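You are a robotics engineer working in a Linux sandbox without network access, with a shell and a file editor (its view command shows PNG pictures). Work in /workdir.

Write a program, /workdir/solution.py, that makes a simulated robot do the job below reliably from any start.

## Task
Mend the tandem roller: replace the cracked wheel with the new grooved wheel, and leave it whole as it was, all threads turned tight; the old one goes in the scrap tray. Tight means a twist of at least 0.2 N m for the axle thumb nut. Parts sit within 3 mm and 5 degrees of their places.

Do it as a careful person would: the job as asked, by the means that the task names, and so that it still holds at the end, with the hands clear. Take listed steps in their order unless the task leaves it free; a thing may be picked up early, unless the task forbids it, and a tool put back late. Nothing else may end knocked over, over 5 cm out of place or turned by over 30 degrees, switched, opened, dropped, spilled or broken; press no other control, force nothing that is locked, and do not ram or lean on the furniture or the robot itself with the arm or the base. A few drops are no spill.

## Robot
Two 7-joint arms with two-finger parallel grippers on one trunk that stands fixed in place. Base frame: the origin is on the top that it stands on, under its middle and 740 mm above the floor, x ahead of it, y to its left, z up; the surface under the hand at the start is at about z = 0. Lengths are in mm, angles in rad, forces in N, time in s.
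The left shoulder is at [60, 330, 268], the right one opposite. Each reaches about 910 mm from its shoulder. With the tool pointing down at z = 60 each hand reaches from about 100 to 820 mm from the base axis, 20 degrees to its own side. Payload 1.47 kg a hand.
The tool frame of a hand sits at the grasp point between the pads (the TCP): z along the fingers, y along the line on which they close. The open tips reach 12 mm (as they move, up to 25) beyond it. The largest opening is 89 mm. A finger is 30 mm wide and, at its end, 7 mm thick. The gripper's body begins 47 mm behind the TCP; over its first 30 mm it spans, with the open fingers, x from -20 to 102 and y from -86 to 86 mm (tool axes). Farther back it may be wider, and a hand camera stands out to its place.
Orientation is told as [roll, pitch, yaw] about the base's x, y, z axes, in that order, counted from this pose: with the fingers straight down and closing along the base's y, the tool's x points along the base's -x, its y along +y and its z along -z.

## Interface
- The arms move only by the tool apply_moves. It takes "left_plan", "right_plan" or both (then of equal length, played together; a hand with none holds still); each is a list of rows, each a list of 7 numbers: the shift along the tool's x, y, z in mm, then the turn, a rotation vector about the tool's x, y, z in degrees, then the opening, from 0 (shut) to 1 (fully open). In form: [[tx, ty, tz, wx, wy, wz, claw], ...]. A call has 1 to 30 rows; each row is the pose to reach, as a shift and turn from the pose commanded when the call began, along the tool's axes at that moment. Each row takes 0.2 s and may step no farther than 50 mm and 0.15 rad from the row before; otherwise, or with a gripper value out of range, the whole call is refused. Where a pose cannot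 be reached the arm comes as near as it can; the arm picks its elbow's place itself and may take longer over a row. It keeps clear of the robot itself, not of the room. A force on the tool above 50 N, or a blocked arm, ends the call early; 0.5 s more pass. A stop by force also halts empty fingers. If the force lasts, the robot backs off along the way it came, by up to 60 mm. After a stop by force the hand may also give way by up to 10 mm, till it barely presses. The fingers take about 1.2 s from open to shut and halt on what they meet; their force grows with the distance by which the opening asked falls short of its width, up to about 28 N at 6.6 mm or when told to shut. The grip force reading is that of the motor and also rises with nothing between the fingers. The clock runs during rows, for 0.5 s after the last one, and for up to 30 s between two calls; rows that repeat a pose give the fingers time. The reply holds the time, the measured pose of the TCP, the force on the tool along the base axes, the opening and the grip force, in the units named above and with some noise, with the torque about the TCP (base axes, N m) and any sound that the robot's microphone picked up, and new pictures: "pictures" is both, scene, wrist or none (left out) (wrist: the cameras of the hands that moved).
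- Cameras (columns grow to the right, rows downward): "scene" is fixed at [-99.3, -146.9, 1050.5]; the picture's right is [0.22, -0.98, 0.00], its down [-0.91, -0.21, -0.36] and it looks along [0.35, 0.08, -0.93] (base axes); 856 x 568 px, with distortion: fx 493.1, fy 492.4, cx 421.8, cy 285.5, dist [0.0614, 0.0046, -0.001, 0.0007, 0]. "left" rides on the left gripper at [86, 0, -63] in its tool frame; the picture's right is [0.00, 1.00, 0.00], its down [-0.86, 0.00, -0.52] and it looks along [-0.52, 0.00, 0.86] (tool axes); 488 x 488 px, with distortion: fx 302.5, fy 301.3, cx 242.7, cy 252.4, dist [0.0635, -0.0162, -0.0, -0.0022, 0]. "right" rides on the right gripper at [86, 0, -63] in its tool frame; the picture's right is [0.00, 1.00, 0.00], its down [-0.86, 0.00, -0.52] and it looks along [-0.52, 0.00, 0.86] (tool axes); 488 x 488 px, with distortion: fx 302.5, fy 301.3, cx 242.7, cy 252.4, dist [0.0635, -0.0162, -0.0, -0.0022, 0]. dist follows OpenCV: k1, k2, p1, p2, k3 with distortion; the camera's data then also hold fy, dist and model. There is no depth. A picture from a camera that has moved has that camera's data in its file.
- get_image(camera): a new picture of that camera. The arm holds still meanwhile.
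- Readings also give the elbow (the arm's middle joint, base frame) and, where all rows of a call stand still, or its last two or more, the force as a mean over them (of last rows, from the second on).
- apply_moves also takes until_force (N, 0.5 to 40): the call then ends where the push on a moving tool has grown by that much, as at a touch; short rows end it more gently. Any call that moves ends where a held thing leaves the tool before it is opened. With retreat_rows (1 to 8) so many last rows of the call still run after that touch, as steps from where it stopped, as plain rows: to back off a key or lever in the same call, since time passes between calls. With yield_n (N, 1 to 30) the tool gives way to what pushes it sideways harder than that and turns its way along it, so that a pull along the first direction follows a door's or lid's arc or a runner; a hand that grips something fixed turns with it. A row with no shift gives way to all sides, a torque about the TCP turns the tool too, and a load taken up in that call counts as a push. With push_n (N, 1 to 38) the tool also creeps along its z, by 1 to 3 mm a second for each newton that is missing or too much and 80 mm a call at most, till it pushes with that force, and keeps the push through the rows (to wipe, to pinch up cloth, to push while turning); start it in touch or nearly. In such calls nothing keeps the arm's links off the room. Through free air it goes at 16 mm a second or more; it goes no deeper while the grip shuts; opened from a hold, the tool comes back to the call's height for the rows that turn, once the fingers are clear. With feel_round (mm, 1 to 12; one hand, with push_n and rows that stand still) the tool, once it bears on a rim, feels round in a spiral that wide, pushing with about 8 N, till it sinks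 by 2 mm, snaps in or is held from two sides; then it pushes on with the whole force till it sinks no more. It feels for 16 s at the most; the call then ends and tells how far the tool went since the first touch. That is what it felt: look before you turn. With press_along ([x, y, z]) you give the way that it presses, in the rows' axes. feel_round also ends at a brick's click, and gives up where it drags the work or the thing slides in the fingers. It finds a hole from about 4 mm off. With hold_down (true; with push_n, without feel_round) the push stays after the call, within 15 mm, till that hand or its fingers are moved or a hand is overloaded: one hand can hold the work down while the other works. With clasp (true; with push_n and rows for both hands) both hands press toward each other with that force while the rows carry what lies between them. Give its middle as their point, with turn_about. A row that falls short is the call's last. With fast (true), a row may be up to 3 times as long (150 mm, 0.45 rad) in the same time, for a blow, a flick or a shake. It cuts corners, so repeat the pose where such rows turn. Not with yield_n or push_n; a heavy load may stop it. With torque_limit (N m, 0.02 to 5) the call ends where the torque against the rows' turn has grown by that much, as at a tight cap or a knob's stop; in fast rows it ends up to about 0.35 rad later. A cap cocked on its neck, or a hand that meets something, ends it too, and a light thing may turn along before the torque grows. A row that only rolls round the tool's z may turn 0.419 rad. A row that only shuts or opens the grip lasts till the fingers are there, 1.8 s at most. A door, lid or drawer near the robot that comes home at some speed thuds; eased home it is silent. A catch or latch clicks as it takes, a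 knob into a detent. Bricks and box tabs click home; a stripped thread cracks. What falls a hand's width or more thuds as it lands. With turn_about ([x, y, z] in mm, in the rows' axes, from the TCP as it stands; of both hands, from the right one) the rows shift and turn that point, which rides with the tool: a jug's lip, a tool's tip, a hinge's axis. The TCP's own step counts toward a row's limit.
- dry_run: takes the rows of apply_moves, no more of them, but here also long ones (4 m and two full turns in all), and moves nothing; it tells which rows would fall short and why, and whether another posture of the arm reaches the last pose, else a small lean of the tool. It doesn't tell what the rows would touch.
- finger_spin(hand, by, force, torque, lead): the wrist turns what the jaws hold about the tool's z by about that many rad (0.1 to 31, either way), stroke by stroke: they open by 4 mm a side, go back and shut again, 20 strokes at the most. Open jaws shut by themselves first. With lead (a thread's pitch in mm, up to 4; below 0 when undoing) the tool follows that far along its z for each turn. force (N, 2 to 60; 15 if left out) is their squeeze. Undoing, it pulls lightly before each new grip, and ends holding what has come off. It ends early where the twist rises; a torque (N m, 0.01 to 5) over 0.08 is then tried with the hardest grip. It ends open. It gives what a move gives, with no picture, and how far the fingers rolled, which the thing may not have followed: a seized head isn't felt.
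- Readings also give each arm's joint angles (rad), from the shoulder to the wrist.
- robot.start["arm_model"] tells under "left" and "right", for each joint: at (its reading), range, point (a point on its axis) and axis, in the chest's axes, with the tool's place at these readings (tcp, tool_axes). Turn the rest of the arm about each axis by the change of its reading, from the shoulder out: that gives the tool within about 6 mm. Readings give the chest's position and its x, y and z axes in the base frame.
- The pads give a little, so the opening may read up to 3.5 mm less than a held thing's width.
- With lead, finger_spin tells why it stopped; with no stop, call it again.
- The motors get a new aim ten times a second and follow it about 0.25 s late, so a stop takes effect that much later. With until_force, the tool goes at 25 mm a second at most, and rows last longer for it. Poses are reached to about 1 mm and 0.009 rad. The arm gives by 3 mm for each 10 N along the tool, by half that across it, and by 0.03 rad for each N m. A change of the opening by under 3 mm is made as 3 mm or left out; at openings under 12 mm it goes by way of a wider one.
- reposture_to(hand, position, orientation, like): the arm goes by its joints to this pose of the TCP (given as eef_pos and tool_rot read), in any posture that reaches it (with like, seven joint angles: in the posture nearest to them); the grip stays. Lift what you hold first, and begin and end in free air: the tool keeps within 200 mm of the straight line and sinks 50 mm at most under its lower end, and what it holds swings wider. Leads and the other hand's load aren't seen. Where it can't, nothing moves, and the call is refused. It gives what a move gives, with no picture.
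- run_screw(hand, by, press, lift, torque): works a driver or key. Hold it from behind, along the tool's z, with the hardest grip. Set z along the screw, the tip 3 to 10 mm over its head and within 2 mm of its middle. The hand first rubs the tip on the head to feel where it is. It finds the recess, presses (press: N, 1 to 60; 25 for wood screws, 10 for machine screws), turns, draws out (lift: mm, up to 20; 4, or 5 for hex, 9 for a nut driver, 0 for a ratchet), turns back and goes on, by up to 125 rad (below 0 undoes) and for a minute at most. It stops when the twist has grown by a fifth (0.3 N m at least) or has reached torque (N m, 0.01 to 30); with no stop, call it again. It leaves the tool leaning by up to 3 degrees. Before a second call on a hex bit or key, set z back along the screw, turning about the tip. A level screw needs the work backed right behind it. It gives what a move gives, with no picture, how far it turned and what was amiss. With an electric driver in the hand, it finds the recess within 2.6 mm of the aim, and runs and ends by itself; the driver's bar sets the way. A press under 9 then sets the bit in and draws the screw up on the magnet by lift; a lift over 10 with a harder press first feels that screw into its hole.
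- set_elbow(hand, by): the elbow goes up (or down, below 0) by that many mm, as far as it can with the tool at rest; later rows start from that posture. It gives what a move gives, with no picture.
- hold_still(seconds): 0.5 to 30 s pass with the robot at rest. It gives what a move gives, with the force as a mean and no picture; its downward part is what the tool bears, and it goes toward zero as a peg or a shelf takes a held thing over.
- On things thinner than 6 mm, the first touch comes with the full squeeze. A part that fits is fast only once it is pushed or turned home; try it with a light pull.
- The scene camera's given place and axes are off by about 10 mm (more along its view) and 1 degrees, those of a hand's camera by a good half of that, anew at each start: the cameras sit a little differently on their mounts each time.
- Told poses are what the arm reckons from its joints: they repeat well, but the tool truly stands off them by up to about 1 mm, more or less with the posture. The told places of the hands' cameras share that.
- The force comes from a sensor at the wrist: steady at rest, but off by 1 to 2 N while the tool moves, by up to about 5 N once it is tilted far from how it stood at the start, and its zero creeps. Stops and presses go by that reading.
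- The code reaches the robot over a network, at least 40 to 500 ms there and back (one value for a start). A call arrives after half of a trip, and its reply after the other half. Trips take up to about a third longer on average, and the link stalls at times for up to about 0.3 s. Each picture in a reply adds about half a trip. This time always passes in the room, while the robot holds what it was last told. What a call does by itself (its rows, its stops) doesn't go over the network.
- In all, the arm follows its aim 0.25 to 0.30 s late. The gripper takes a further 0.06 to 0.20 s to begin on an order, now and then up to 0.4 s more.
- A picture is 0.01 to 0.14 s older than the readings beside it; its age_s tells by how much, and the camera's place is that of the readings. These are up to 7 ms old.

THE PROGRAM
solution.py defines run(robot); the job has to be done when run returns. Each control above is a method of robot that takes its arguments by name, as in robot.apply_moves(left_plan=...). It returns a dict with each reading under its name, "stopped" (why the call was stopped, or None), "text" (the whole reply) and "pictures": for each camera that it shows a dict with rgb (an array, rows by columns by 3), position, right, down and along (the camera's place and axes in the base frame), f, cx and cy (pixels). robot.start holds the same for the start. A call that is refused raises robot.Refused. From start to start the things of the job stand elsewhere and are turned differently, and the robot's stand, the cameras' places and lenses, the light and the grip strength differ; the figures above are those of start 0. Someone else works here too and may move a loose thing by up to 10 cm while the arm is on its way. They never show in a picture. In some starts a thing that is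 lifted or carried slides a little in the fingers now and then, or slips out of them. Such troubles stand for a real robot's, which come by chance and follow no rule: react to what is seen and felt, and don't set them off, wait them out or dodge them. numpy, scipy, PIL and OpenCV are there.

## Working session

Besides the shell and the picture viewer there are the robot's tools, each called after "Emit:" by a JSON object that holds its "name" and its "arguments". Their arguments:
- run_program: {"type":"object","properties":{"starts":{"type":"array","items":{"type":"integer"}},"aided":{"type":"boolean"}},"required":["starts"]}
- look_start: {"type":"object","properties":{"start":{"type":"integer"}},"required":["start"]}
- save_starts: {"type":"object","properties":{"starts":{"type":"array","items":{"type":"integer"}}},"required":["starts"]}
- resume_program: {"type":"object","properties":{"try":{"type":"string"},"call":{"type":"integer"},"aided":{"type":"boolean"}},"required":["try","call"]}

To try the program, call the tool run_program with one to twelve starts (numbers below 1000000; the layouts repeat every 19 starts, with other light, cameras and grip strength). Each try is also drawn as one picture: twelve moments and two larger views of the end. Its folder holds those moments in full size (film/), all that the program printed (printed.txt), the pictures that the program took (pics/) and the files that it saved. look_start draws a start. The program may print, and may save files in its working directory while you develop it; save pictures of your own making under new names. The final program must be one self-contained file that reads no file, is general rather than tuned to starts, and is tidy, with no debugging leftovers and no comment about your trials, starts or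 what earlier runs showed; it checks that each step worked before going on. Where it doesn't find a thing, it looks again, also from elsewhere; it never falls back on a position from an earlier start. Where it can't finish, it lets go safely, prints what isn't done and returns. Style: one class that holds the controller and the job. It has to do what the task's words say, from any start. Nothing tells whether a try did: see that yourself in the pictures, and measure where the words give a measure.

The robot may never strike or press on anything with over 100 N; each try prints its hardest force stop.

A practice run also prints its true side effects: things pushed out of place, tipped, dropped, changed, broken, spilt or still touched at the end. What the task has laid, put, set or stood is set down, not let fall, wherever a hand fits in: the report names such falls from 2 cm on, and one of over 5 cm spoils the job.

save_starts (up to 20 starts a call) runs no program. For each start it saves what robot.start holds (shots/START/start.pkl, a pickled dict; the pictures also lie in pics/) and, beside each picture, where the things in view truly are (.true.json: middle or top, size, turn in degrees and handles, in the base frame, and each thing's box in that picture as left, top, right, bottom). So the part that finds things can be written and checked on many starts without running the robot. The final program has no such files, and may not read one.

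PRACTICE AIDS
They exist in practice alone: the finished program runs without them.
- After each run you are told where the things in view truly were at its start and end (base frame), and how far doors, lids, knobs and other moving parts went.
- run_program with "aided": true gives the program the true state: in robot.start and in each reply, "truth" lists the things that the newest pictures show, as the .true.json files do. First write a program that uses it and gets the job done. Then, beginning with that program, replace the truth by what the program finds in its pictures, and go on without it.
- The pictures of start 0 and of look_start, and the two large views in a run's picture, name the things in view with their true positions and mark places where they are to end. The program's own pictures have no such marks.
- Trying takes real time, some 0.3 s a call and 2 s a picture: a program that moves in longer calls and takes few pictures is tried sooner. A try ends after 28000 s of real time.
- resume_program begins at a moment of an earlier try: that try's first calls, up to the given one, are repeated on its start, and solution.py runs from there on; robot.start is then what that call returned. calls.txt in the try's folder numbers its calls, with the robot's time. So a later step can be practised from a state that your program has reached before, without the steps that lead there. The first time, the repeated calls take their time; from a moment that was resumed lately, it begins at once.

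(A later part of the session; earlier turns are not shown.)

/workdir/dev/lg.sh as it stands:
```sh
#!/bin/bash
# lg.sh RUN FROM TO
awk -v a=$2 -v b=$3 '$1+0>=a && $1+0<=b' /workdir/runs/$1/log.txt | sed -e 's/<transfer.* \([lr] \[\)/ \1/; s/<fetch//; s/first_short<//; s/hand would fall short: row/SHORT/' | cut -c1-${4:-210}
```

Emit:
{"name": "run_program", "arguments": {"starts": [0,37,10,1,6,12,14,2], "aided": true}}

```text
start 0: the program ran to its end; ended at 875 s after 590 calls; force stops 0; side effects: none; picture: runs/027_start0/film.png
truly, at the start (base frame, mm): grooved wheel middle [317.0, 239.0, 7.0], turned 117.0 degrees; grooved wheel middle [135.0, 61.0, 13.0], turned -90.0 degrees; carriage cover middle [143.0, 100.0, 34.0], turned -90.0 degrees; axle thumb nut middle [135.0, 139.0, 45.0], turned -90.0 degrees; axle thumb nut middle [135.0, 61.0, 45.0], turned -90.0 degrees; cracked wheel middle [135.0, 139.0, 13.0], turned -90.0 degrees; scrap tray top [120.0, -200.0, 4.0], turned -90.0 degrees; leaflet middle [494.0, 183.0, 133.0], turned -85.0 degrees; scrap tray middle [120.0, -200.0, 15.0], turned -90.0 degrees
truly, at the end (base frame, mm): spacer collar middle [136.0, 139.0, 25.0], turned -95.0 degrees; grooved wheel middle [136.0, 62.0, 13.0], turned -84.0 degrees; spacer collar middle [136.0, 61.0, 25.0], turned -86.0 degrees; carriage cover middle [255.0, 100.0, 4.0], turned -90.0 degrees; axle thumb nut middle [215.0, -38.0, 8.0], turned -111.0 degrees; axle thumb nut middle [295.0, -40.0, 8.0], turned 62.0 degrees; cracked wheel middle [136.0, 139.0, 13.0], turned -90.0 degrees; scrap tray top [120.0, -200.0, 4.0], turned -90.0 degrees; tandem roller carriage middle [143.0, 100.0, 24.0], turned -90.0 degrees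; leaflet middle [494.0, 183.0, 133.0], turned -85.0 degrees; scrap tray middle [120.0, -200.0, 15.0], turned -90.0 degrees
Stopped: TEST OVER. Not done: lay the cracked wheel in the scrap tray; fit the new wheel and its spacer; put the cover on and turn the nuts tight; check the mended roller
D 243:cover:the hand cannot get at it 264:cover:the hand cannot get at it D D D D 512:cover:it left the fingers 533:cover:the hand cannot get at it D

start 37: the program ran to its end; ended at 728 s after 482 calls; force stops 0; side effects: none; picture: runs/027_start37/film.png
truly, at the start (base frame, mm): grooved wheel middle [185.0, 211.0, 13.0], turned -90.0 degrees; carriage cover middle [193.0, 250.0, 34.0], turned -90.0 degrees; axle thumb nut middle [185.0, 211.0, 45.0], turned -90.0 degrees; cracked wheel middle [185.0, 289.0, 13.0], turned -90.0 degrees; scrap tray top [170.0, -50.0, 4.0], turned -90.0 degrees; leaflet middle [469.0, 329.0, 133.0], turned -78.0 degrees; tandem roller carriage middle [193.0, 250.0, 24.0], turned -90.0 degrees; scrap tray middle [170.0, -50.0, 15.0], turned -90.0 degrees
truly, at the end (base frame, mm): grooved wheel middle [139.0, 586.0, 7.0], turned 158.0 degrees; spacer collar middle [185.0, 289.0, 25.0], turned -90.0 degrees; grooved wheel middle [185.0, 211.0, 13.0], turned -90.0 degrees; spacer collar middle [185.0, 211.0, 25.0], turned -90.0 degrees; carriage cover middle [246.0, 246.0, 7.0], turned -90.0 degrees; axle thumb nut middle [267.0, 111.0, 8.0], turned -60.0 degrees; axle thumb nut middle [345.0, 111.0, 8.0], turned -56.0 degrees; cracked wheel middle [185.0, 289.0, 13.0], turned -90.0 degrees; scrap tray top [170.0, -50.0, 4.0], turned -90.0 degrees; tandem roller carriage middle [192.0, 250.0, 24.0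], turned -90.0 degrees; leaflet middle [469.0, 329.0, 133.0], turned -78.0 degrees; scrap tray middle [170.0, -50.0, 15.0], turned -90.0 degrees
Stopped: the cover: the hand cannot get at it. Not done: lay the cracked wheel in the scrap tray; fit the new wheel and its spacer; put the cover on and turn the nuts tight; check the mended roller
323:cover:the arm finds no way there D 346:cover:the hand cannot get at it 365:cover:the hand cannot get at it 384:cover:the hand cannot get at it 403:cover:the hand cannot get at it 422:cover:the hand cannot get at it 441:cover:the hand cannot get at it 460:cover:the hand cannot get at it 480:cover:the hand cannot get at it

start 10: the program ran to its end; ended at 851 s after 454 calls; force stops 1, the hardest at 84 N; side effects: none; picture: runs/027_start10/film.png
truly, at the start (base frame, mm): grooved wheel middle [323.0, 131.0, 7.0], turned -101.0 degrees; grooved wheel middle [235.0, -189.0, 13.0], turned -90.0 degrees; carriage cover middle [243.0, -150.0, 34.0], turned -90.0 degrees; axle thumb nut middle [235.0, -111.0, 45.0], turned -90.0 degrees; axle thumb nut middle [235.0, -189.0, 45.0], turned -90.0 degrees; cracked wheel middle [235.0, -111.0, 13.0], turned -90.0 degrees; scrap tray top [220.0, -450.0, 4.0], turned -90.0 degrees; leaflet middle [561.0, -165.0, 133.0], turned -87.0 degrees; scrap tray middle [220.0, -450.0, 15.0], turned -90.0 degrees; tandem roller carriage middle [243.0, -150.0, 24.0], turned -90.0 degrees
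truly, at the end (base frame, mm): grooved wheel middle [323.0, 131.0, 7.0], turned -101.0 degrees; spacer collar middle [234.0, -111.0, 25.0], turned -90.0 degrees; grooved wheel middle [234.0, -189.0, 13.0], turned -90.0 degrees; spacer collar middle [234.0, -189.0, 25.0], turned -90.0 degrees; carriage cover middle [281.0, -165.0, 19.0], turned -90.0 degrees; axle thumb nut middle [295.0, -10.0, 8.0], turned -37.0 degrees; cracked wheel middle [234.0, -111.0, 13.0], turned -90.0 degrees; tandem roller carriage middle [242.0, -150.0, 24.0], turned -90.0 degrees; leaflet middle [561.0, -165.0, 133.0], turned -87.0 degrees
Stopped: the cover: the hand cannot get at it. Not done: lay the cracked wheel in the scrap tray; fit the new wheel and its spacer; put the cover on and turn the nuts tight; check the mended roller
D 241:cover:the hand cannot get at it D 302:cover:the hand cannot get at it 324:cover:the hand cannot get at it 346:cover:the hand cannot get at it 368:cover:the hand cannot get at it 390:cover:the hand cannot get at it 412:cover:the hand cannot get at it 432:cover:the hand cannot get at it 452:cover:the hand cannot get at it

start 1: the program ran to its end; ended at 824 s after 562 calls; force stops 0; side effects: none; picture: runs/027_start1/film.png
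truly, at the start (base frame, mm): grooved wheel middle [679.0, 167.0, 7.0], turned 22.0 degrees; grooved wheel middle [511.0, 65.0, 13.0], turned 180.0 degrees; carriage cover middle [550.0, 57.0, 34.0], turned 180.0 degrees; axle thumb nut middle [589.0, 65.0, 45.0], turned 180.0 degrees; axle thumb nut middle [511.0, 65.0, 45.0], turned 180.0 degrees; cracked wheel middle [589.0, 65.0, 13.0], turned 180.0 degrees; scrap tray top [250.0, 80.0, 4.0], turned 180.0 degrees; scrap tray middle [250.0, 80.0, 15.0], turned 180.0 degrees; tandem roller carriage middle [550.0, 57.0, 24.0], turned 180.0 degrees; leaflet middle [667.0, -162.0, 133.0], turned -175.0 degrees
truly, at the end (base frame, mm): grooved wheel middle [679.0, 167.0, 7.0], turned 22.0 degrees; spacer collar middle [589.0, 64.0, 25.0], turned 179.0 degrees; grooved wheel middle [511.0, 64.0, 13.0], turned -178.0 degrees; spacer collar middle [511.0, 65.0, 25.0], turned -176.0 degrees; carriage cover middle [551.0, 205.0, 4.0], turned 180.0 degrees; axle thumb nut middle [410.0, 124.0, 8.0], turned 148.0 degrees; axle thumb nut middle [389.0, 44.0, 8.0], turned -75.0 degrees; cracked wheel middle [589.0, 64.0, 13.0], turned 179.0 degrees; scrap tray top [250.0, 80.0, 4.0], turned 180.0 degrees; tandem roller carriage middle [550.0, 57.0, 24.0], turned 180.0 degrees; short offcut middle [304.0, -555.0, 422.0], turned -2.0 degrees; scrap tray middle [250.0, 80.0, 15.0], turned 180.0 degrees; leaflet middle [667.0, -162.0, 133.0], turned -175.0 degrees
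Stopped: TEST OVER. Not done: lay the cracked wheel in the scrap tray; fit the new wheel and its spacer; put the cover on and turn the nuts tight; check the mended roller
D 241:cover:the hand cannot get at it D D D 416:cover:the fingers did not close on it 438:cover:the fingers did not close on it 457:cover:the hand cannot get at it D D

start 6: the program ran to its end; ended at 914 s after 574 calls; force stops 0; side effects: none; picture: runs/027_start6/film.png
truly, at the start (base frame, mm): grooved wheel middle [339.0, 81.0, 7.0], turned -165.0 degrees; grooved wheel middle [589.0, -65.0, 13.0], turned 0.0 degrees; spacer collar middle [589.0, -65.0, 25.0], turned 0.0 degrees; carriage cover middle [550.0, -57.0, 34.0], turned 0.0 degrees; axle thumb nut middle [511.0, -65.0, 45.0], turned 0.0 degrees; axle thumb nut middle [589.0, -65.0, 45.0], turned 0.0 degrees; cracked wheel middle [511.0, -65.0, 13.0], turned 0.0 degrees; scrap tray top [850.0, -80.0, 4.0], turned 0.0 degrees; tandem roller carriage middle [550.0, -57.0, 24.0], turned 0.0 degrees; leaflet middle [661.0, 203.0, 133.0], turned -10.0 degrees
truly, at the end (base frame, mm): grooved wheel middle [339.0, 81.0, 7.0], turned -165.0 degrees; spacer collar middle [512.0, -65.0, 25.0], turned 1.0 degrees; grooved wheel middle [590.0, -64.0, 13.0], turned 1.0 degrees; spacer collar middle [590.0, -64.0, 25.0], turned 1.0 degrees; carriage cover middle [550.0, 56.0, 4.0], turned 0.0 degrees; axle thumb nut middle [411.0, -64.0, 8.0], turned -16.0 degrees; axle thumb nut middle [690.0, -164.0, 8.0], turned 28.0 degrees; cracked wheel middle [512.0, -65.0, 13.0], turned 1.0 degrees; scrap tray top [850.0, -80.0, 4.0], turned 0.0 degrees; tandem roller carriage middle [550.0, -57.0, 24.0], turned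 0.0 degrees; leaflet middle [661.0, 203.0, 133.0], turned -10.0 degrees; scrap tray middle [850.0, -80.0, 15.0], turned 0.0 degrees; short offcut middle [796.0, 555.0, 422.0], turned 178.0 degrees; short offcut middle [784.0, 620.0, 422.0], turned 179.0 degrees
Stopped: TEST OVER. Not done: lay the cracked wheel in the scrap tray; fit the new wheel and its spacer; put the cover on and turn the nuts tight; check the mended roller
D D D 324:cover:the hand cannot get at it D D 444:cover:the fingers met something on the w 462:cover:the fingers met something on the w 480:cover:the hand cannot get at it D 544:cover:the hand cannot get at it

start 12: the program ran to its end; ended at 283 s after 195 calls; force stops 0; side effects: none; picture: runs/027_start12/film.png
truly, at the start (base frame, mm): grooved wheel middle [143.0, -9.0, 7.0], turned 161.0 degrees; grooved wheel middle [489.0, -65.0, 13.0], turned 0.0 degrees; carriage cover middle [450.0, -57.0, 34.0], turned 0.0 degrees; axle thumb nut middle [411.0, -65.0, 45.0], turned 0.0 degrees; axle thumb nut middle [489.0, -65.0, 45.0], turned 0.0 degrees; cracked wheel middle [411.0, -65.0, 13.0], turned 0.0 degrees; scrap tray top [750.0, -80.0, 4.0], turned 0.0 degrees; leaflet middle [585.0, 208.0, 133.0], turned 19.0 degrees; tandem roller carriage middle [450.0, -57.0, 24.0], turned 0.0 degrees
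truly, at the end (base frame, mm): grooved wheel middle [489.0, -65.0, 13.0], turned 0.0 degrees; carriage cover middle [450.0, -57.0, 34.0], turned 0.0 degrees; axle thumb nut middle [310.0, -64.0, 8.0], turned -22.0 degrees; axle thumb nut middle [531.0, -69.0, 13.0], turned -177.0 degrees; cracked wheel middle [411.0, -65.0, 13.0], turned 0.0 degrees; scrap tray top [750.0, -80.0, 4.0], turned 0.0 degrees; tandem roller carriage middle [450.0, -57.0, 24.0], turned 0.0 degrees; scrap tray middle [750.0, -80.0, 15.0], turned 0.0 degrees; leaflet middle [585.0, 208.0, 133.0], turned 19.0 degrees; short offcut middle [696.0, 555.0, 422.0], turned 178.0 degrees; short offcut middle [684.0, 620.0, 422.0], turned 179.0 degrees; short offcut middle [696.0, 685.0, 422.0], turned -177.0 degrees
Stopped: the thumb nut: the hand cannot get at it. Not done: take off the nuts and the cover; lay the cracked wheel in the scrap tray; fit the new wheel and its spacer; put the cover on and turn the nuts tight; check the mended roller
181:thumb :it left the fingers 195:thumb :the hand cannot get at it 195:thumb :the hand cannot get at it 195:thumb :the hand cannot get at it 195:thumb :the hand cannot get at it 195:thumb :the hand cannot get at it 195:thumb :the hand cannot get at it 195:thumb :the hand cannot get at it 195:thumb :the hand cannot get at it

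start 14: the program ran to its end; ended at 949 s after 537 calls; force stops 0; side effects: none; picture: runs/027_start14/film.png
truly, at the start (base frame, mm): grooved wheel middle [188.0, -94.0, 7.0], turned -79.0 degrees; grooved wheel middle [389.0, -65.0, 13.0], turned 0.0 degrees; carriage cover middle [350.0, -57.0, 34.0], turned 0.0 degrees; axle thumb nut middle [311.0, -65.0, 45.0], turned 0.0 degrees; axle thumb nut middle [389.0, -65.0, 45.0], turned 0.0 degrees; cracked wheel middle [311.0, -65.0, 13.0], turned 0.0 degrees; scrap tray top [650.0, -80.0, 4.0], turned 0.0 degrees; leaflet middle [481.0, 155.0, 133.0], turned 8.0 degrees; tandem roller carriage middle [350.0, -57.0, 24.0], turned 0.0 degrees; scrap tray middle [650.0, -80.0, 15.0], turned 0.0 degrees
truly, at the end (base frame, mm): grooved wheel middle [188.0, -94.0, 7.0], turned -79.0 degrees; spacer collar middle [311.0, -65.0, 25.0], turned -1.0 degrees; grooved wheel middle [389.0, -65.0, 13.0], turned 1.0 degrees; spacer collar middle [389.0, -65.0, 25.0], turned 1.0 degrees; carriage cover middle [383.0, -11.0, 8.0], turned 0.0 degrees; axle thumb nut middle [490.0, -65.0, 8.0], turned -106.0 degrees; axle thumb nut middle [490.0, -144.0, 8.0], turned 94.0 degrees; cracked wheel middle [311.0, -65.0, 13.0], turned -1.0 degrees; scrap tray top [650.0, -80.0, 4.0], turned 0.0 degrees; tandem roller carriage middle [350.0, -57.0, 24.0], turned 0.0 degrees; leaflet middle [480.0, 159.0, 133.0], turned 7.0 degrees; short offcut middle [596.0, 555.0, 422.0], turned 178.0 degrees; scrap tray middle [650.0, -80.0, 15.0], turned 0.0 degrees; short offcut middle [584.0, 620.0, 422.0], turned 179.0 degrees
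Stopped: the cover: the hand cannot get at it. Not done: lay the cracked wheel in the scrap tray; fit the new wheel and its spacer; put the cover on and turn the nuts tight; check the mended roller
D D 298:cover:the hand cannot get at it 318:cover:the hand cannot get at it 338:cover:the hand cannot get at it D 402:cover:the hand cannot get at it 421:cover:the hand cannot get at it 440:cover:the hand cannot get at it 459:cover:the hand cannot get at it 478:cover:the hand cannot get at it 497:cover:the hand cannot get at it 516:cover:the hand cannot get at it 535:cover:the hand cannot get at it

start 2: the program ran to its end; ended at 808 s after 517 calls; force stops 0; side effects: none; picture: runs/027_start2/film.png
truly, at the start (base frame, mm): grooved wheel middle [269.0, 237.0, 7.0], turned 64.0 degrees; grooved wheel middle [185.0, 61.0, 13.0], turned -90.0 degrees; carriage cover middle [193.0, 100.0, 34.0], turned -90.0 degrees; axle thumb nut middle [185.0, 139.0, 45.0], turned -90.0 degrees; axle thumb nut middle [185.0, 61.0, 45.0], turned -90.0 degrees; cracked wheel middle [185.0, 139.0, 13.0], turned -90.0 degrees; scrap tray top [170.0, -200.0, 4.0], turned -90.0 degrees; leaflet middle [517.0, 10.0, 133.0], turned -89.0 degrees; tandem roller carriage middle [193.0, 100.0, 24.0], turned -90.0 degrees; scrap tray middle [170.0, -200.0, 15.0], turned -90.0 degrees
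truly, at the end (base frame, mm): grooved wheel middle [269.0, 237.0, 7.0], turned 64.0 degrees; spacer collar middle [185.0, 139.0, 25.0], turned -88.0 degrees; grooved wheel middle [185.0, 61.0, 13.0], turned -90.0 degrees; spacer collar middle [185.0, 61.0, 25.0], turned -93.0 degrees; carriage cover middle [249.0, 100.0, 7.0], turned -90.0 degrees; axle thumb nut middle [266.0, -39.0, 8.0], turned -131.0 degrees; axle thumb nut middle [346.0, -39.0, 8.0], turned -31.0 degrees; cracked wheel middle [185.0, 139.0, 13.0], turned -90.0 degrees; scrap tray top [170.0, -200.0, 4.0], turned -90.0 degrees; tandem roller carriage middle [192.0, 100.0, 24.0], turned -90.0 degrees; leaflet middle [517.0, 10.0, 133.0], turned -89.0 degrees; scrap tray middle [170.0, -200.0, 15.0], turned -90.0 degrees
Stopped: the cover: the hand cannot get at it. Not done: lay the cracked wheel in the scrap tray; fit the new wheel and its spacer; put the cover on and turn the nuts tight; check the mended roller
D 243:cover:the hand cannot get at it D 310:cover:the hand cannot get at it D 374:cover:the hand cannot get at it 394:cover:the hand cannot get at it 414:cover:the hand cannot get at it 435:cover:the hand cannot get at it 455:cover:the hand cannot get at it 475:cover:the hand cannot get at it 496:cover:the hand cannot get at it 515:cover:the hand cannot get at it
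```

```bash
cd /workdir && f(){ dev/lg.sh $1 $2 $3 400 | grep -v " pic \|views_round\| dry " | sed -e 's/ Tz [-0-9.]* / /; s/apply_ //; s/ q \[[^]]*\]//; s/<approach<take[a-z_<]*//' | cut -c1-250; }; echo == 10; f 027_start10 295 330; grep -n "N\b.*stop\|above\|too" runs/027_start10/log.txt | cut -c1-400 | head; echo == 37; f 027_start37 318 367; echo == 2; f 027_start2 366 396; echo == 12; f 027_start12 178 195 | head -12
```

```text
== 10
297 513.9 ## spot dark <286.1 -165.1 21.2 y88.9 l137.3> 1.48 1006
297 513.9    truth carriag[284.0, -165.0, 18.0]y-90.0t42
297 513.9 ## located astray <280.4 -165.0 15.0 y-89.9 l42.7>
298 513.9 ## odd [<283.3 -165.1 43.1 y-89.9 l0.0>, <301.3 -165.1 43.1 y-89.9 l0.0>, <319.3 -165.1 43.1 y-89.9 l0.0>] 0 1.52
300 521.3 follow<travel<drag<approach r [282.6, -165.6, 103.1] yaw -90.1 lean 0.3 F [-0.2, 0.0, 0.2] w 0.0 g 16.8
301 526.2 feel<drag r [283.7, -165.2, 53.1] yaw -89.8 lean 0.1 F [0.5, -0.3, 0.5] w 0.0 g 17.3 stopped in row 19 (right hand): the force on the tool changed by as much as was asked; the commanded pose now lies on the row's line, as far along as the t
302 530.8 drag r [317.6, -165.0, 25.0] yaw -89.9 lean 0.1 F [-0.2, 0.0, 0.5] w 0.0 g 17.2 stopped in row 18 (right hand): the force on the tool changed by as much as was asked; the commanded pose now lies on the row's line, as far along as the tool g
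302 530.8 ## TROUBLE cover the hand cannot get at it
303 532.3 jaws<back_off r [318.5, -164.9, 26.4] yaw -89.8 lean 0.1 F [1.1, -0.1, 3.4] w 11.6 g 0.1
304 536.4 feel<back_off r [317.3, -164.5, 88.2] yaw -89.8 lean 0.1 F [-0.2, 0.0, 0.0] w 11.9 g 0.1
317 551.3 ## spot dark <284.3 -164.8 21.6 y88.3 l135.7> 1.53 1070
317 551.3    truth carriag[282.0, -165.0, 19.0]y-90.0t45
317 551.3 ## located astray <278.3 -164.7 15.5 y-89.7 l44.3>
318 551.3 ## odd [<281.3 -164.7 43.5 y-89.7 l0.0>, <299.3 -164.7 43.5 y-89.7 l0.0>, <317.3 -164.7 43.5 y-89.7 l0.0>] 0 3.00
320 563.8 follow<travel<drag<approach r [281.1, -164.6, 107.3] yaw -60.5 lean 0.2 F [-0.2, 0.1, 0.3] w 0.0 g 17.7
321 565.8 follow<travel<drag<approach r [281.1, -164.8, 104.3] yaw -89.9 lean 0.1 F [-0.3, 0.3, 0.0] w 0.0 g 16.6
322 567.3 set_el travel<drag r [281.0, -164.9, 104.0] yaw -89.8 lean 0.1 F [-0.2, 0.0, 0.0] w 0.0 g 17.4 right hand out of reach, approached as far as the arm can: row 1
323 572.1 feel<drag r [281.9, -164.0, 54.1] yaw -89.9 lean 0.1 F [1.4, -0.7, 0.8] w 0.0 g 16.6 stopped in row 19 (right hand): the force on the tool changed by as much as was asked; the commanded pose now lies on the row's line, as far along as the t
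324 576.7 drag r [316.9, -163.4, 24.8] yaw -89.9 lean 0.0 F [-0.2, -0.1, 0.8] w 0.0 g 16.8 stopped in row 18 (right hand): the force on the tool changed by as much as was asked; the commanded pose now lies on the row's line, as far along as the tool 
324 576.7 ## TROUBLE cover the hand cannot get at it
325 578.0 jaws<back_off r [317.9, -162.8, 26.1] yaw -89.8 lean 0.2 F [1.0, -0.1, 2.8] w 11.6 g 0.1
326 582.2 feel<back_off r [317.3, -163.3, 88.5] yaw -89.8 lean 0.1 F [-0.2, 0.0, -0.1] w 11.9 g 0.1
1:1 0 dry first_short<rise<get_ready<survey left hand would fall short: row 11, 12 (row 11: the arm is stretched; short by 20.0 mm and 0.0 rad; no clear posture reaches the last pose from here; it does with the tool turned by [-0.524, 0.0, 0.0]
150:142 232.4 apply_ feel<lay<park<step_with r [294.8, -9.6, 26.6] yaw 89.8 lean 0.2 F [-0.2, -0.6, 0.2] Tz 0.01 w 26.7 g 20.4 q [1.3, 0.2, -0.3, 2.5, 0.1, 0.5, -0.7] stopped in row 10 (right hand): the force on the tool changed by as much as was asked; the commanded pose now lies on the row's line, as far along as the tool got
204:192 338.9 apply_ feel<lay<park<step_with r [294.8, -288.9, 26.8] yaw 119.8 lean 0.3 F [-0.5, -0.1, 0.4] Tz 0.01 w 26.4 g 20.9 q [0.3, -0.3, -0.2, 3.1, -0.2, 0.4, -1.8] stopped in row 9 (right hand): the force on the tool changed by as much as was asked; the commanded pose now lies on the row's line, as far along as the tool got
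223:207 362.3 apply_ feel<lay<park<step_with r [355.0, -149.4, 24.2] yaw 89.8 lean 0.1 F [-1.2, -0.8, 2.7] Tz -0.05 w 45.9 g 20.2 q [0.4, 0.1, 0.1, 2.7, -0.0, 0.4, -1.0] stopped in row 9 (right hand): the force on the tool changed by as much as was asked; the commanded pose now lies on the row's line, as far along as the tool got
265:240 413.6 apply_ feel<drag<approach<take r [293.6, -156.8, 37.4] yaw -92.1 lean 0.2 F [-0.2, -0.1, 0.3] Tz 0.01 w 0.0 g 16.9 q [0.2, -0.2, 0.5, 2.9, 0.2, 0.4, 2.1] stopped in row 21 (right hand): the force on the tool changed by as much as was asked; the commanded pose now lies on the row's line, as far along as the tool got
300:268 470.2 apply_ feel<lay<park<step_with r [375.0, -151.3, 24.1] yaw -90.0 lean 0.0 F [-0.5, -0.6, 1.3] Tz -0.03 w 45.9 g 20.5 q [0.1, 0.1, 0.4, 2.6, -0.1, 0.4, 2.2] stopped in row 9 (right hand): the force on the tool changed by as much as was asked; the commanded pose now lies on the row's line, as far along as the tool got
342:301 526.2 apply_ feel<drag<approach<take r [283.7, -165.2, 53.1] yaw -89.8 lean 0.1 F [0.5, -0.3, 0.5] Tz -0.01 w 0.0 g 17.3 q [0.4, -0.3, 0.3, 2.9, 0.2, 0.5, 2.1] stopped in row 19 (right hand): the force on the tool changed by as much as was asked; the commanded pose now lies on the row's line, as far along as the tool got
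343:302 530.8 apply_ drag<approach<take<step_with r [317.6, -165.0, 25.0] yaw -89.9 lean 0.1 F [-0.2, 0.0, 0.5] Tz 0.0 w 0.0 g 17.2 q [0.3, -0.1, 0.3, 2.8, 0.1, 0.4, 2.1] stopped in row 18 (right hand): the force on the tool changed by as much as was asked; the commanded pose now lies on the row's line, as far along as the tool got
369:323 572.1 apply_ feel<drag<approach<take r [281.9, -164.0, 54.1] yaw -89.9 lean 0.1 F [1.4, -0.7, 0.8] Tz -0.01 w 0.0 g 16.6 q [0.3, -0.3, 0.4, 2.9, 0.2, 0.5, 2.0] stopped in row 19 (right hand): the force on the tool changed by as much as was asked; the commanded pose now lies on the row's line, as far along as the tool got
370:324 576.7 apply_ drag<approach<take<step_with r [316.9, -163.4, 24.8] yaw -89.9 lean 0.0 F [-0.2, -0.1, 0.8] Tz 0.01 w 0.0 g 16.8 q [0.2, -0.1, 0.4, 2.8, 0.1, 0.4, 2.1] stopped in row 18 (right hand): the force on the tool changed by as much as was asked; the commanded pose now lies on the row's line, as far along as the tool got
== 37
318 422.4 follow<settle<take<step_with r [304.2, 250.2, 25.3] yaw 90.4 lean 0.1 F [0.5, -0.3, 0.5] w 74.4 g 0.1 head pan, tilt: [0.805, 1.159]
319 423.4 follow<settle<take<step_with r [305.6, 250.2, 24.1] yaw 90.4 lean 0.1 F [0.7, -0.4, 0.4] w 74.4 g 0.1 head pan, tilt: [0.805, 1.159]
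320 425.6 jaws<close_on<take<step_with r [305.1, 250.2, 24.3] yaw 90.4 lean 0.2 F [0.3, -0.8, 1.1] w 45.9 g 27.0 head pan, tilt: [0.805, 1.159]
320 425.6 ## hold cover
320 425.6    truth carriag[305.0, 249.0, 4.0]y-90.0t0
321 427.7 feel<take<step_with<step_with r [305.4, 250.2, 45.2] yaw 90.4 lean 0.3 F [0.6, -0.1, -1.0] w 45.9 g 27.0 head pan, tilt: [0.805, 1.159]
323 427.7 ## TROUBLE cover the arm finds no way there
324 431.0 feel<back_off r [305.6, 249.9, 89.5] yaw 90.4 lean 0.3 F [0.8, -0.4, -0.8] w 45.9 g 27.1 head pan, tilt: [0.805, 1.159]
326 432.6 follow<travel<let_fall<step_with r [221.0, 262.8, 81.9] yaw 84.1 lean 0.3 F [0.5, -0.2, -0.4] w 45.9 g 27.4 head pan, tilt: [0.805, 1.159]
326 432.6 ## DROP cover <-11.8 36.7 82.0 y173.8 l0.0>
327 434.0 jaws<let_fall<step_with<step_with r [221.1, 262.8, 81.9] yaw 84.1 lean 0.3 F [0.6, -0.1, 0.2] w 76.5 g 0.0 head pan, tilt: [0.805, 1.159]
328 435.6 hold_s let_fall<step_with<step_with r [221.1, 262.8, 81.9] yaw 84.1 lean 0.3 F [0.4, -0.1, 0.3] w 76.5 g 0.0 head pan, tilt: [0.805, 1.159]
341 450.3 ## spot dark <238.6 255.4 20.5 y90.2 l139.2> 1.53 887
341 450.3    truth carriag[236.0, 255.0, 18.0]y-90.0t40
341 450.3 ## located astray <233.1 255.4 14.1 y-89.4 l40.8>
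342 450.3 ## odd [<235.8 255.4 42.3 y90.6 l0.0>, <253.8 255.4 42.3 y90.6 l0.0>, <271.8 255.4 42.3 y90.6 l0.0>] 0 2.09
344 459.1 follow<travel<drag<approach r [236.4, 255.7, 102.9] yaw 90.7 lean 0.3 F [0.7, -0.1, 0.5] w 0.0 g 22.5 head pan, tilt: [0.805, 1.159]
345 463.9 feel<drag r [236.3, 255.4, 51.3] yaw 90.6 lean 0.2 F [2.3, -0.7, 0.9] w 0.0 g 22.6 head pan, tilt: [0.805, 1.159] stopped in row 21 (right hand): the force on the tool changed by as much as was asked; the commanded pose now lies on the row'
346 468.4 drag r [269.1, 256.7, 24.7] yaw 90.8 lean 0.3 F [-2.5, -1.7, 6.5] w 0.0 g 23.2 head pan, tilt: [0.805, 1.159]
346 468.4 ## TROUBLE cover the hand cannot get at it
347 470.0 jaws<back_off r [270.3, 256.8, 26.7] yaw 90.7 lean 0.2 F [1.8, -0.7, 3.0] w 11.7 g 0.1 head pan, tilt: [0.805, 1.159]
348 473.9 feel<back_off r [271.1, 255.1, 84.8] yaw 90.8 lean 0.3 F [0.5, -0.4, 0.5] w 12.0 g 0.1 head pan, tilt: [0.805, 1.159]
360 486.8 ## spot dark <230.7 253.9 14.7 y-89.9 l42.0> 1.56 1030
360 486.8    truth carriag[234.0, 253.0, 18.0]y-90.0t42
360 486.8 ## located astray <230.7 253.9 14.7 y-89.9 l42.0>
361 486.8 ## odd [<233.6 253.9 42.8 y90.1 l0.0>, <251.6 253.9 42.8 y90.1 l0.0>, <269.6 253.9 42.8 y90.1 l0.0>] 0 4.22
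363 495.8 follow<travel<drag<approach r [233.9, 254.6, 103.1] yaw 90.1 lean 0.2 F [0.8, 0.1, 0.5] w 0.0 g 21.7 head pan, tilt: [0.805, 1.159]
364 500.4 feel<drag r [233.9, 253.2, 52.6] yaw 90.0 lean 0.3 F [2.0, -0.2, 0.8] w 0.0 g 21.8 head pan, tilt: [0.805, 1.159] stopped in row 20 (right hand): the force on the tool changed by as much as was asked; the commanded pose now lies on the row'
365 504.7 drag r [266.8, 254.9, 24.9] yaw 90.2 lean 0.1 F [-3.1, -1.2, 5.9] w 0.0 g 21.7 head pan, tilt: [0.805, 1.159]
365 504.7 ## TROUBLE cover the hand cannot get at it
366 506.4 jaws<back_off r [269.1, 255.2, 26.6] yaw 90.0 lean 0.2 F [2.2, -0.5, 3.2] w 11.7 g 0.1 head pan, tilt: [0.805, 1.159]
367 510.2 feel<back_off r [269.5, 253.3, 85.9] yaw 90.1 lean 0.1 F [0.9, -0.5, 0.1] w 12.0 g 0.1 head pan, tilt: [0.805, 1.159]
== 2
369 540.8 ## spot dark <237.1 111.6 21.2 y89.8 l136.2> 1.32 974
369 540.8    truth carriag[234.0, 111.0, 19.0]y-90.0t43
369 540.8 ## located astray <231.2 111.6 15.1 y-89.6 l43.8>
370 540.8 ## odd [<234.2 111.6 43.1 y-89.6 l0.0>, <249.8 102.6 43.1 y-89.6 l0.0>, <265.4 93.6 43.1 y-89.6 l0.0>] 0 9.64
372 550.0 follow<travel<drag<approach l [233.1, 111.5, 103.0] yaw -89.6 lean 0.3 F [-0.7, 0.5, -0.5] w 0.0 g 22.7
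373 554.6 feel<drag l [235.9, 110.7, 50.8] yaw -89.5 lean 0.4 F [1.4, 1.2, 0.0] w 0.0 g 22.2 stopped in row 20 (left hand): the force on the tool changed by as much as was asked; the commanded pose now lies on the row's line, as far along as the tool
374 559.0 drag l [263.5, 93.8, 24.4] yaw -89.5 lean 0.5 F [-0.4, 0.6, 0.1] w 0.0 g 23.0 stopped in row 18 (left hand): the force on the tool changed by as much as was asked; the commanded pose now lies on the row's line, as far along as the tool got
374 559.0 ## TROUBLE cover the hand cannot get at it
375 560.0 jaws<back_off l [265.3, 92.9, 26.8] yaw -89.5 lean 0.4 F [1.4, 0.7, 3.3] w 11.8 g 0.0
376 563.9 feel<back_off l [264.5, 93.9, 87.5] yaw -89.5 lean 0.5 F [-0.6, 0.6, -0.9] w 12.2 g 0.1
389 576.8 ## spot dark <233.1 112.0 22.4 y89.8 l131.2> 1.34 989
389 576.8    truth carriag[229.0, 111.0, 20.0]y-90.0t48
389 576.8 ## located astray <226.7 112.0 16.8 y-89.6 l48.8>
390 576.8 ## odd [<229.9 112.0 44.6 y-89.6 l0.0>, <245.5 103.0 44.6 y-89.6 l0.0>, <261.1 94.0 44.6 y-89.6 l0.0>] 0 9.92
392 586.0 follow<travel<drag<approach l [230.1, 112.0, 104.2] yaw -89.7 lean 0.1 F [-0.5, 0.3, -0.7] w 0.0 g 20.6
393 590.4 feel<drag l [231.1, 111.4, 54.6] yaw -89.7 lean 0.2 F [1.9, 1.0, 0.2] w 0.0 g 20.6 stopped in row 19 (left hand): the force on the tool changed by as much as was asked; the commanded pose now lies on the row's line, as far along as the tool
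394 594.2 drag l [254.6, 98.2, 34.2] yaw -89.7 lean 0.1 F [-0.3, -0.1, -0.3] w 0.0 g 20.7 stopped in row 17 (left hand): the force on the tool changed by as much as was asked; the commanded pose now lies on the row's line, as far along as the tool go
394 594.2 ## TROUBLE cover the hand cannot get at it
395 595.4 jaws<back_off l [256.3, 97.7, 36.2] yaw -89.6 lean 0.2 F [2.1, 1.3, 3.8] w 11.8 g 0.1
396 598.9 feel<back_off l [254.3, 98.5, 88.4] yaw -89.6 lean 0.1 F [-0.4, 0.1, -0.8] w 12.2 g 0.0
== 12
180 265.6 follow<travel<lay<park r [574.9, -63.4, 73.1] yaw 27.6 lean 0.6 F [0.1, 0.1, -0.3] w 0.0 g 16.4 stopped in row 22 (right hand): the held thing left the tool; the commanded pose is now the measured one
181 267.2 hold_s follow<travel<lay<park r [574.9, -63.5, 73.1] yaw 27.5 lean 0.6 F [0.1, 0.1, -0.2] w 0.0 g 20.5
181 267.2 ## TROUBLE thumb nut it left the fingers
182 268.3 jaws<back_off r [574.9, -63.5, 73.0] yaw 27.5 lean 0.6 F [0.0, -0.2, -0.3] w 12.1 g 0.0
183 269.9 feel<back_off r [575.0, -63.6, 90.1] yaw 27.5 lean 0.6 F [0.0, 0.0, -0.5] w 12.1 g 0.1
195 282.4 ## spot brass <532.4 -68.0 21.0 y175.9 l171.4> 1.05 213
195 282.4    truth grooved[489.0, -65.0, 13.0]y0.0t0 axle th[531.0, -69.0, 13.0]y-177.0t175
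195 282.4 ## located astray <532.4 -68.0 21.0 y175.9 l171.4>
195 282.4 ## TROUBLE thumb nut the hand cannot get at it
195 282.4 ## TROUBLE thumb nut the hand cannot get at it
195 282.4 ## TROUBLE thumb nut the hand cannot get at it
195 282.4 ## TROUBLE thumb nut the hand cannot get at it
```

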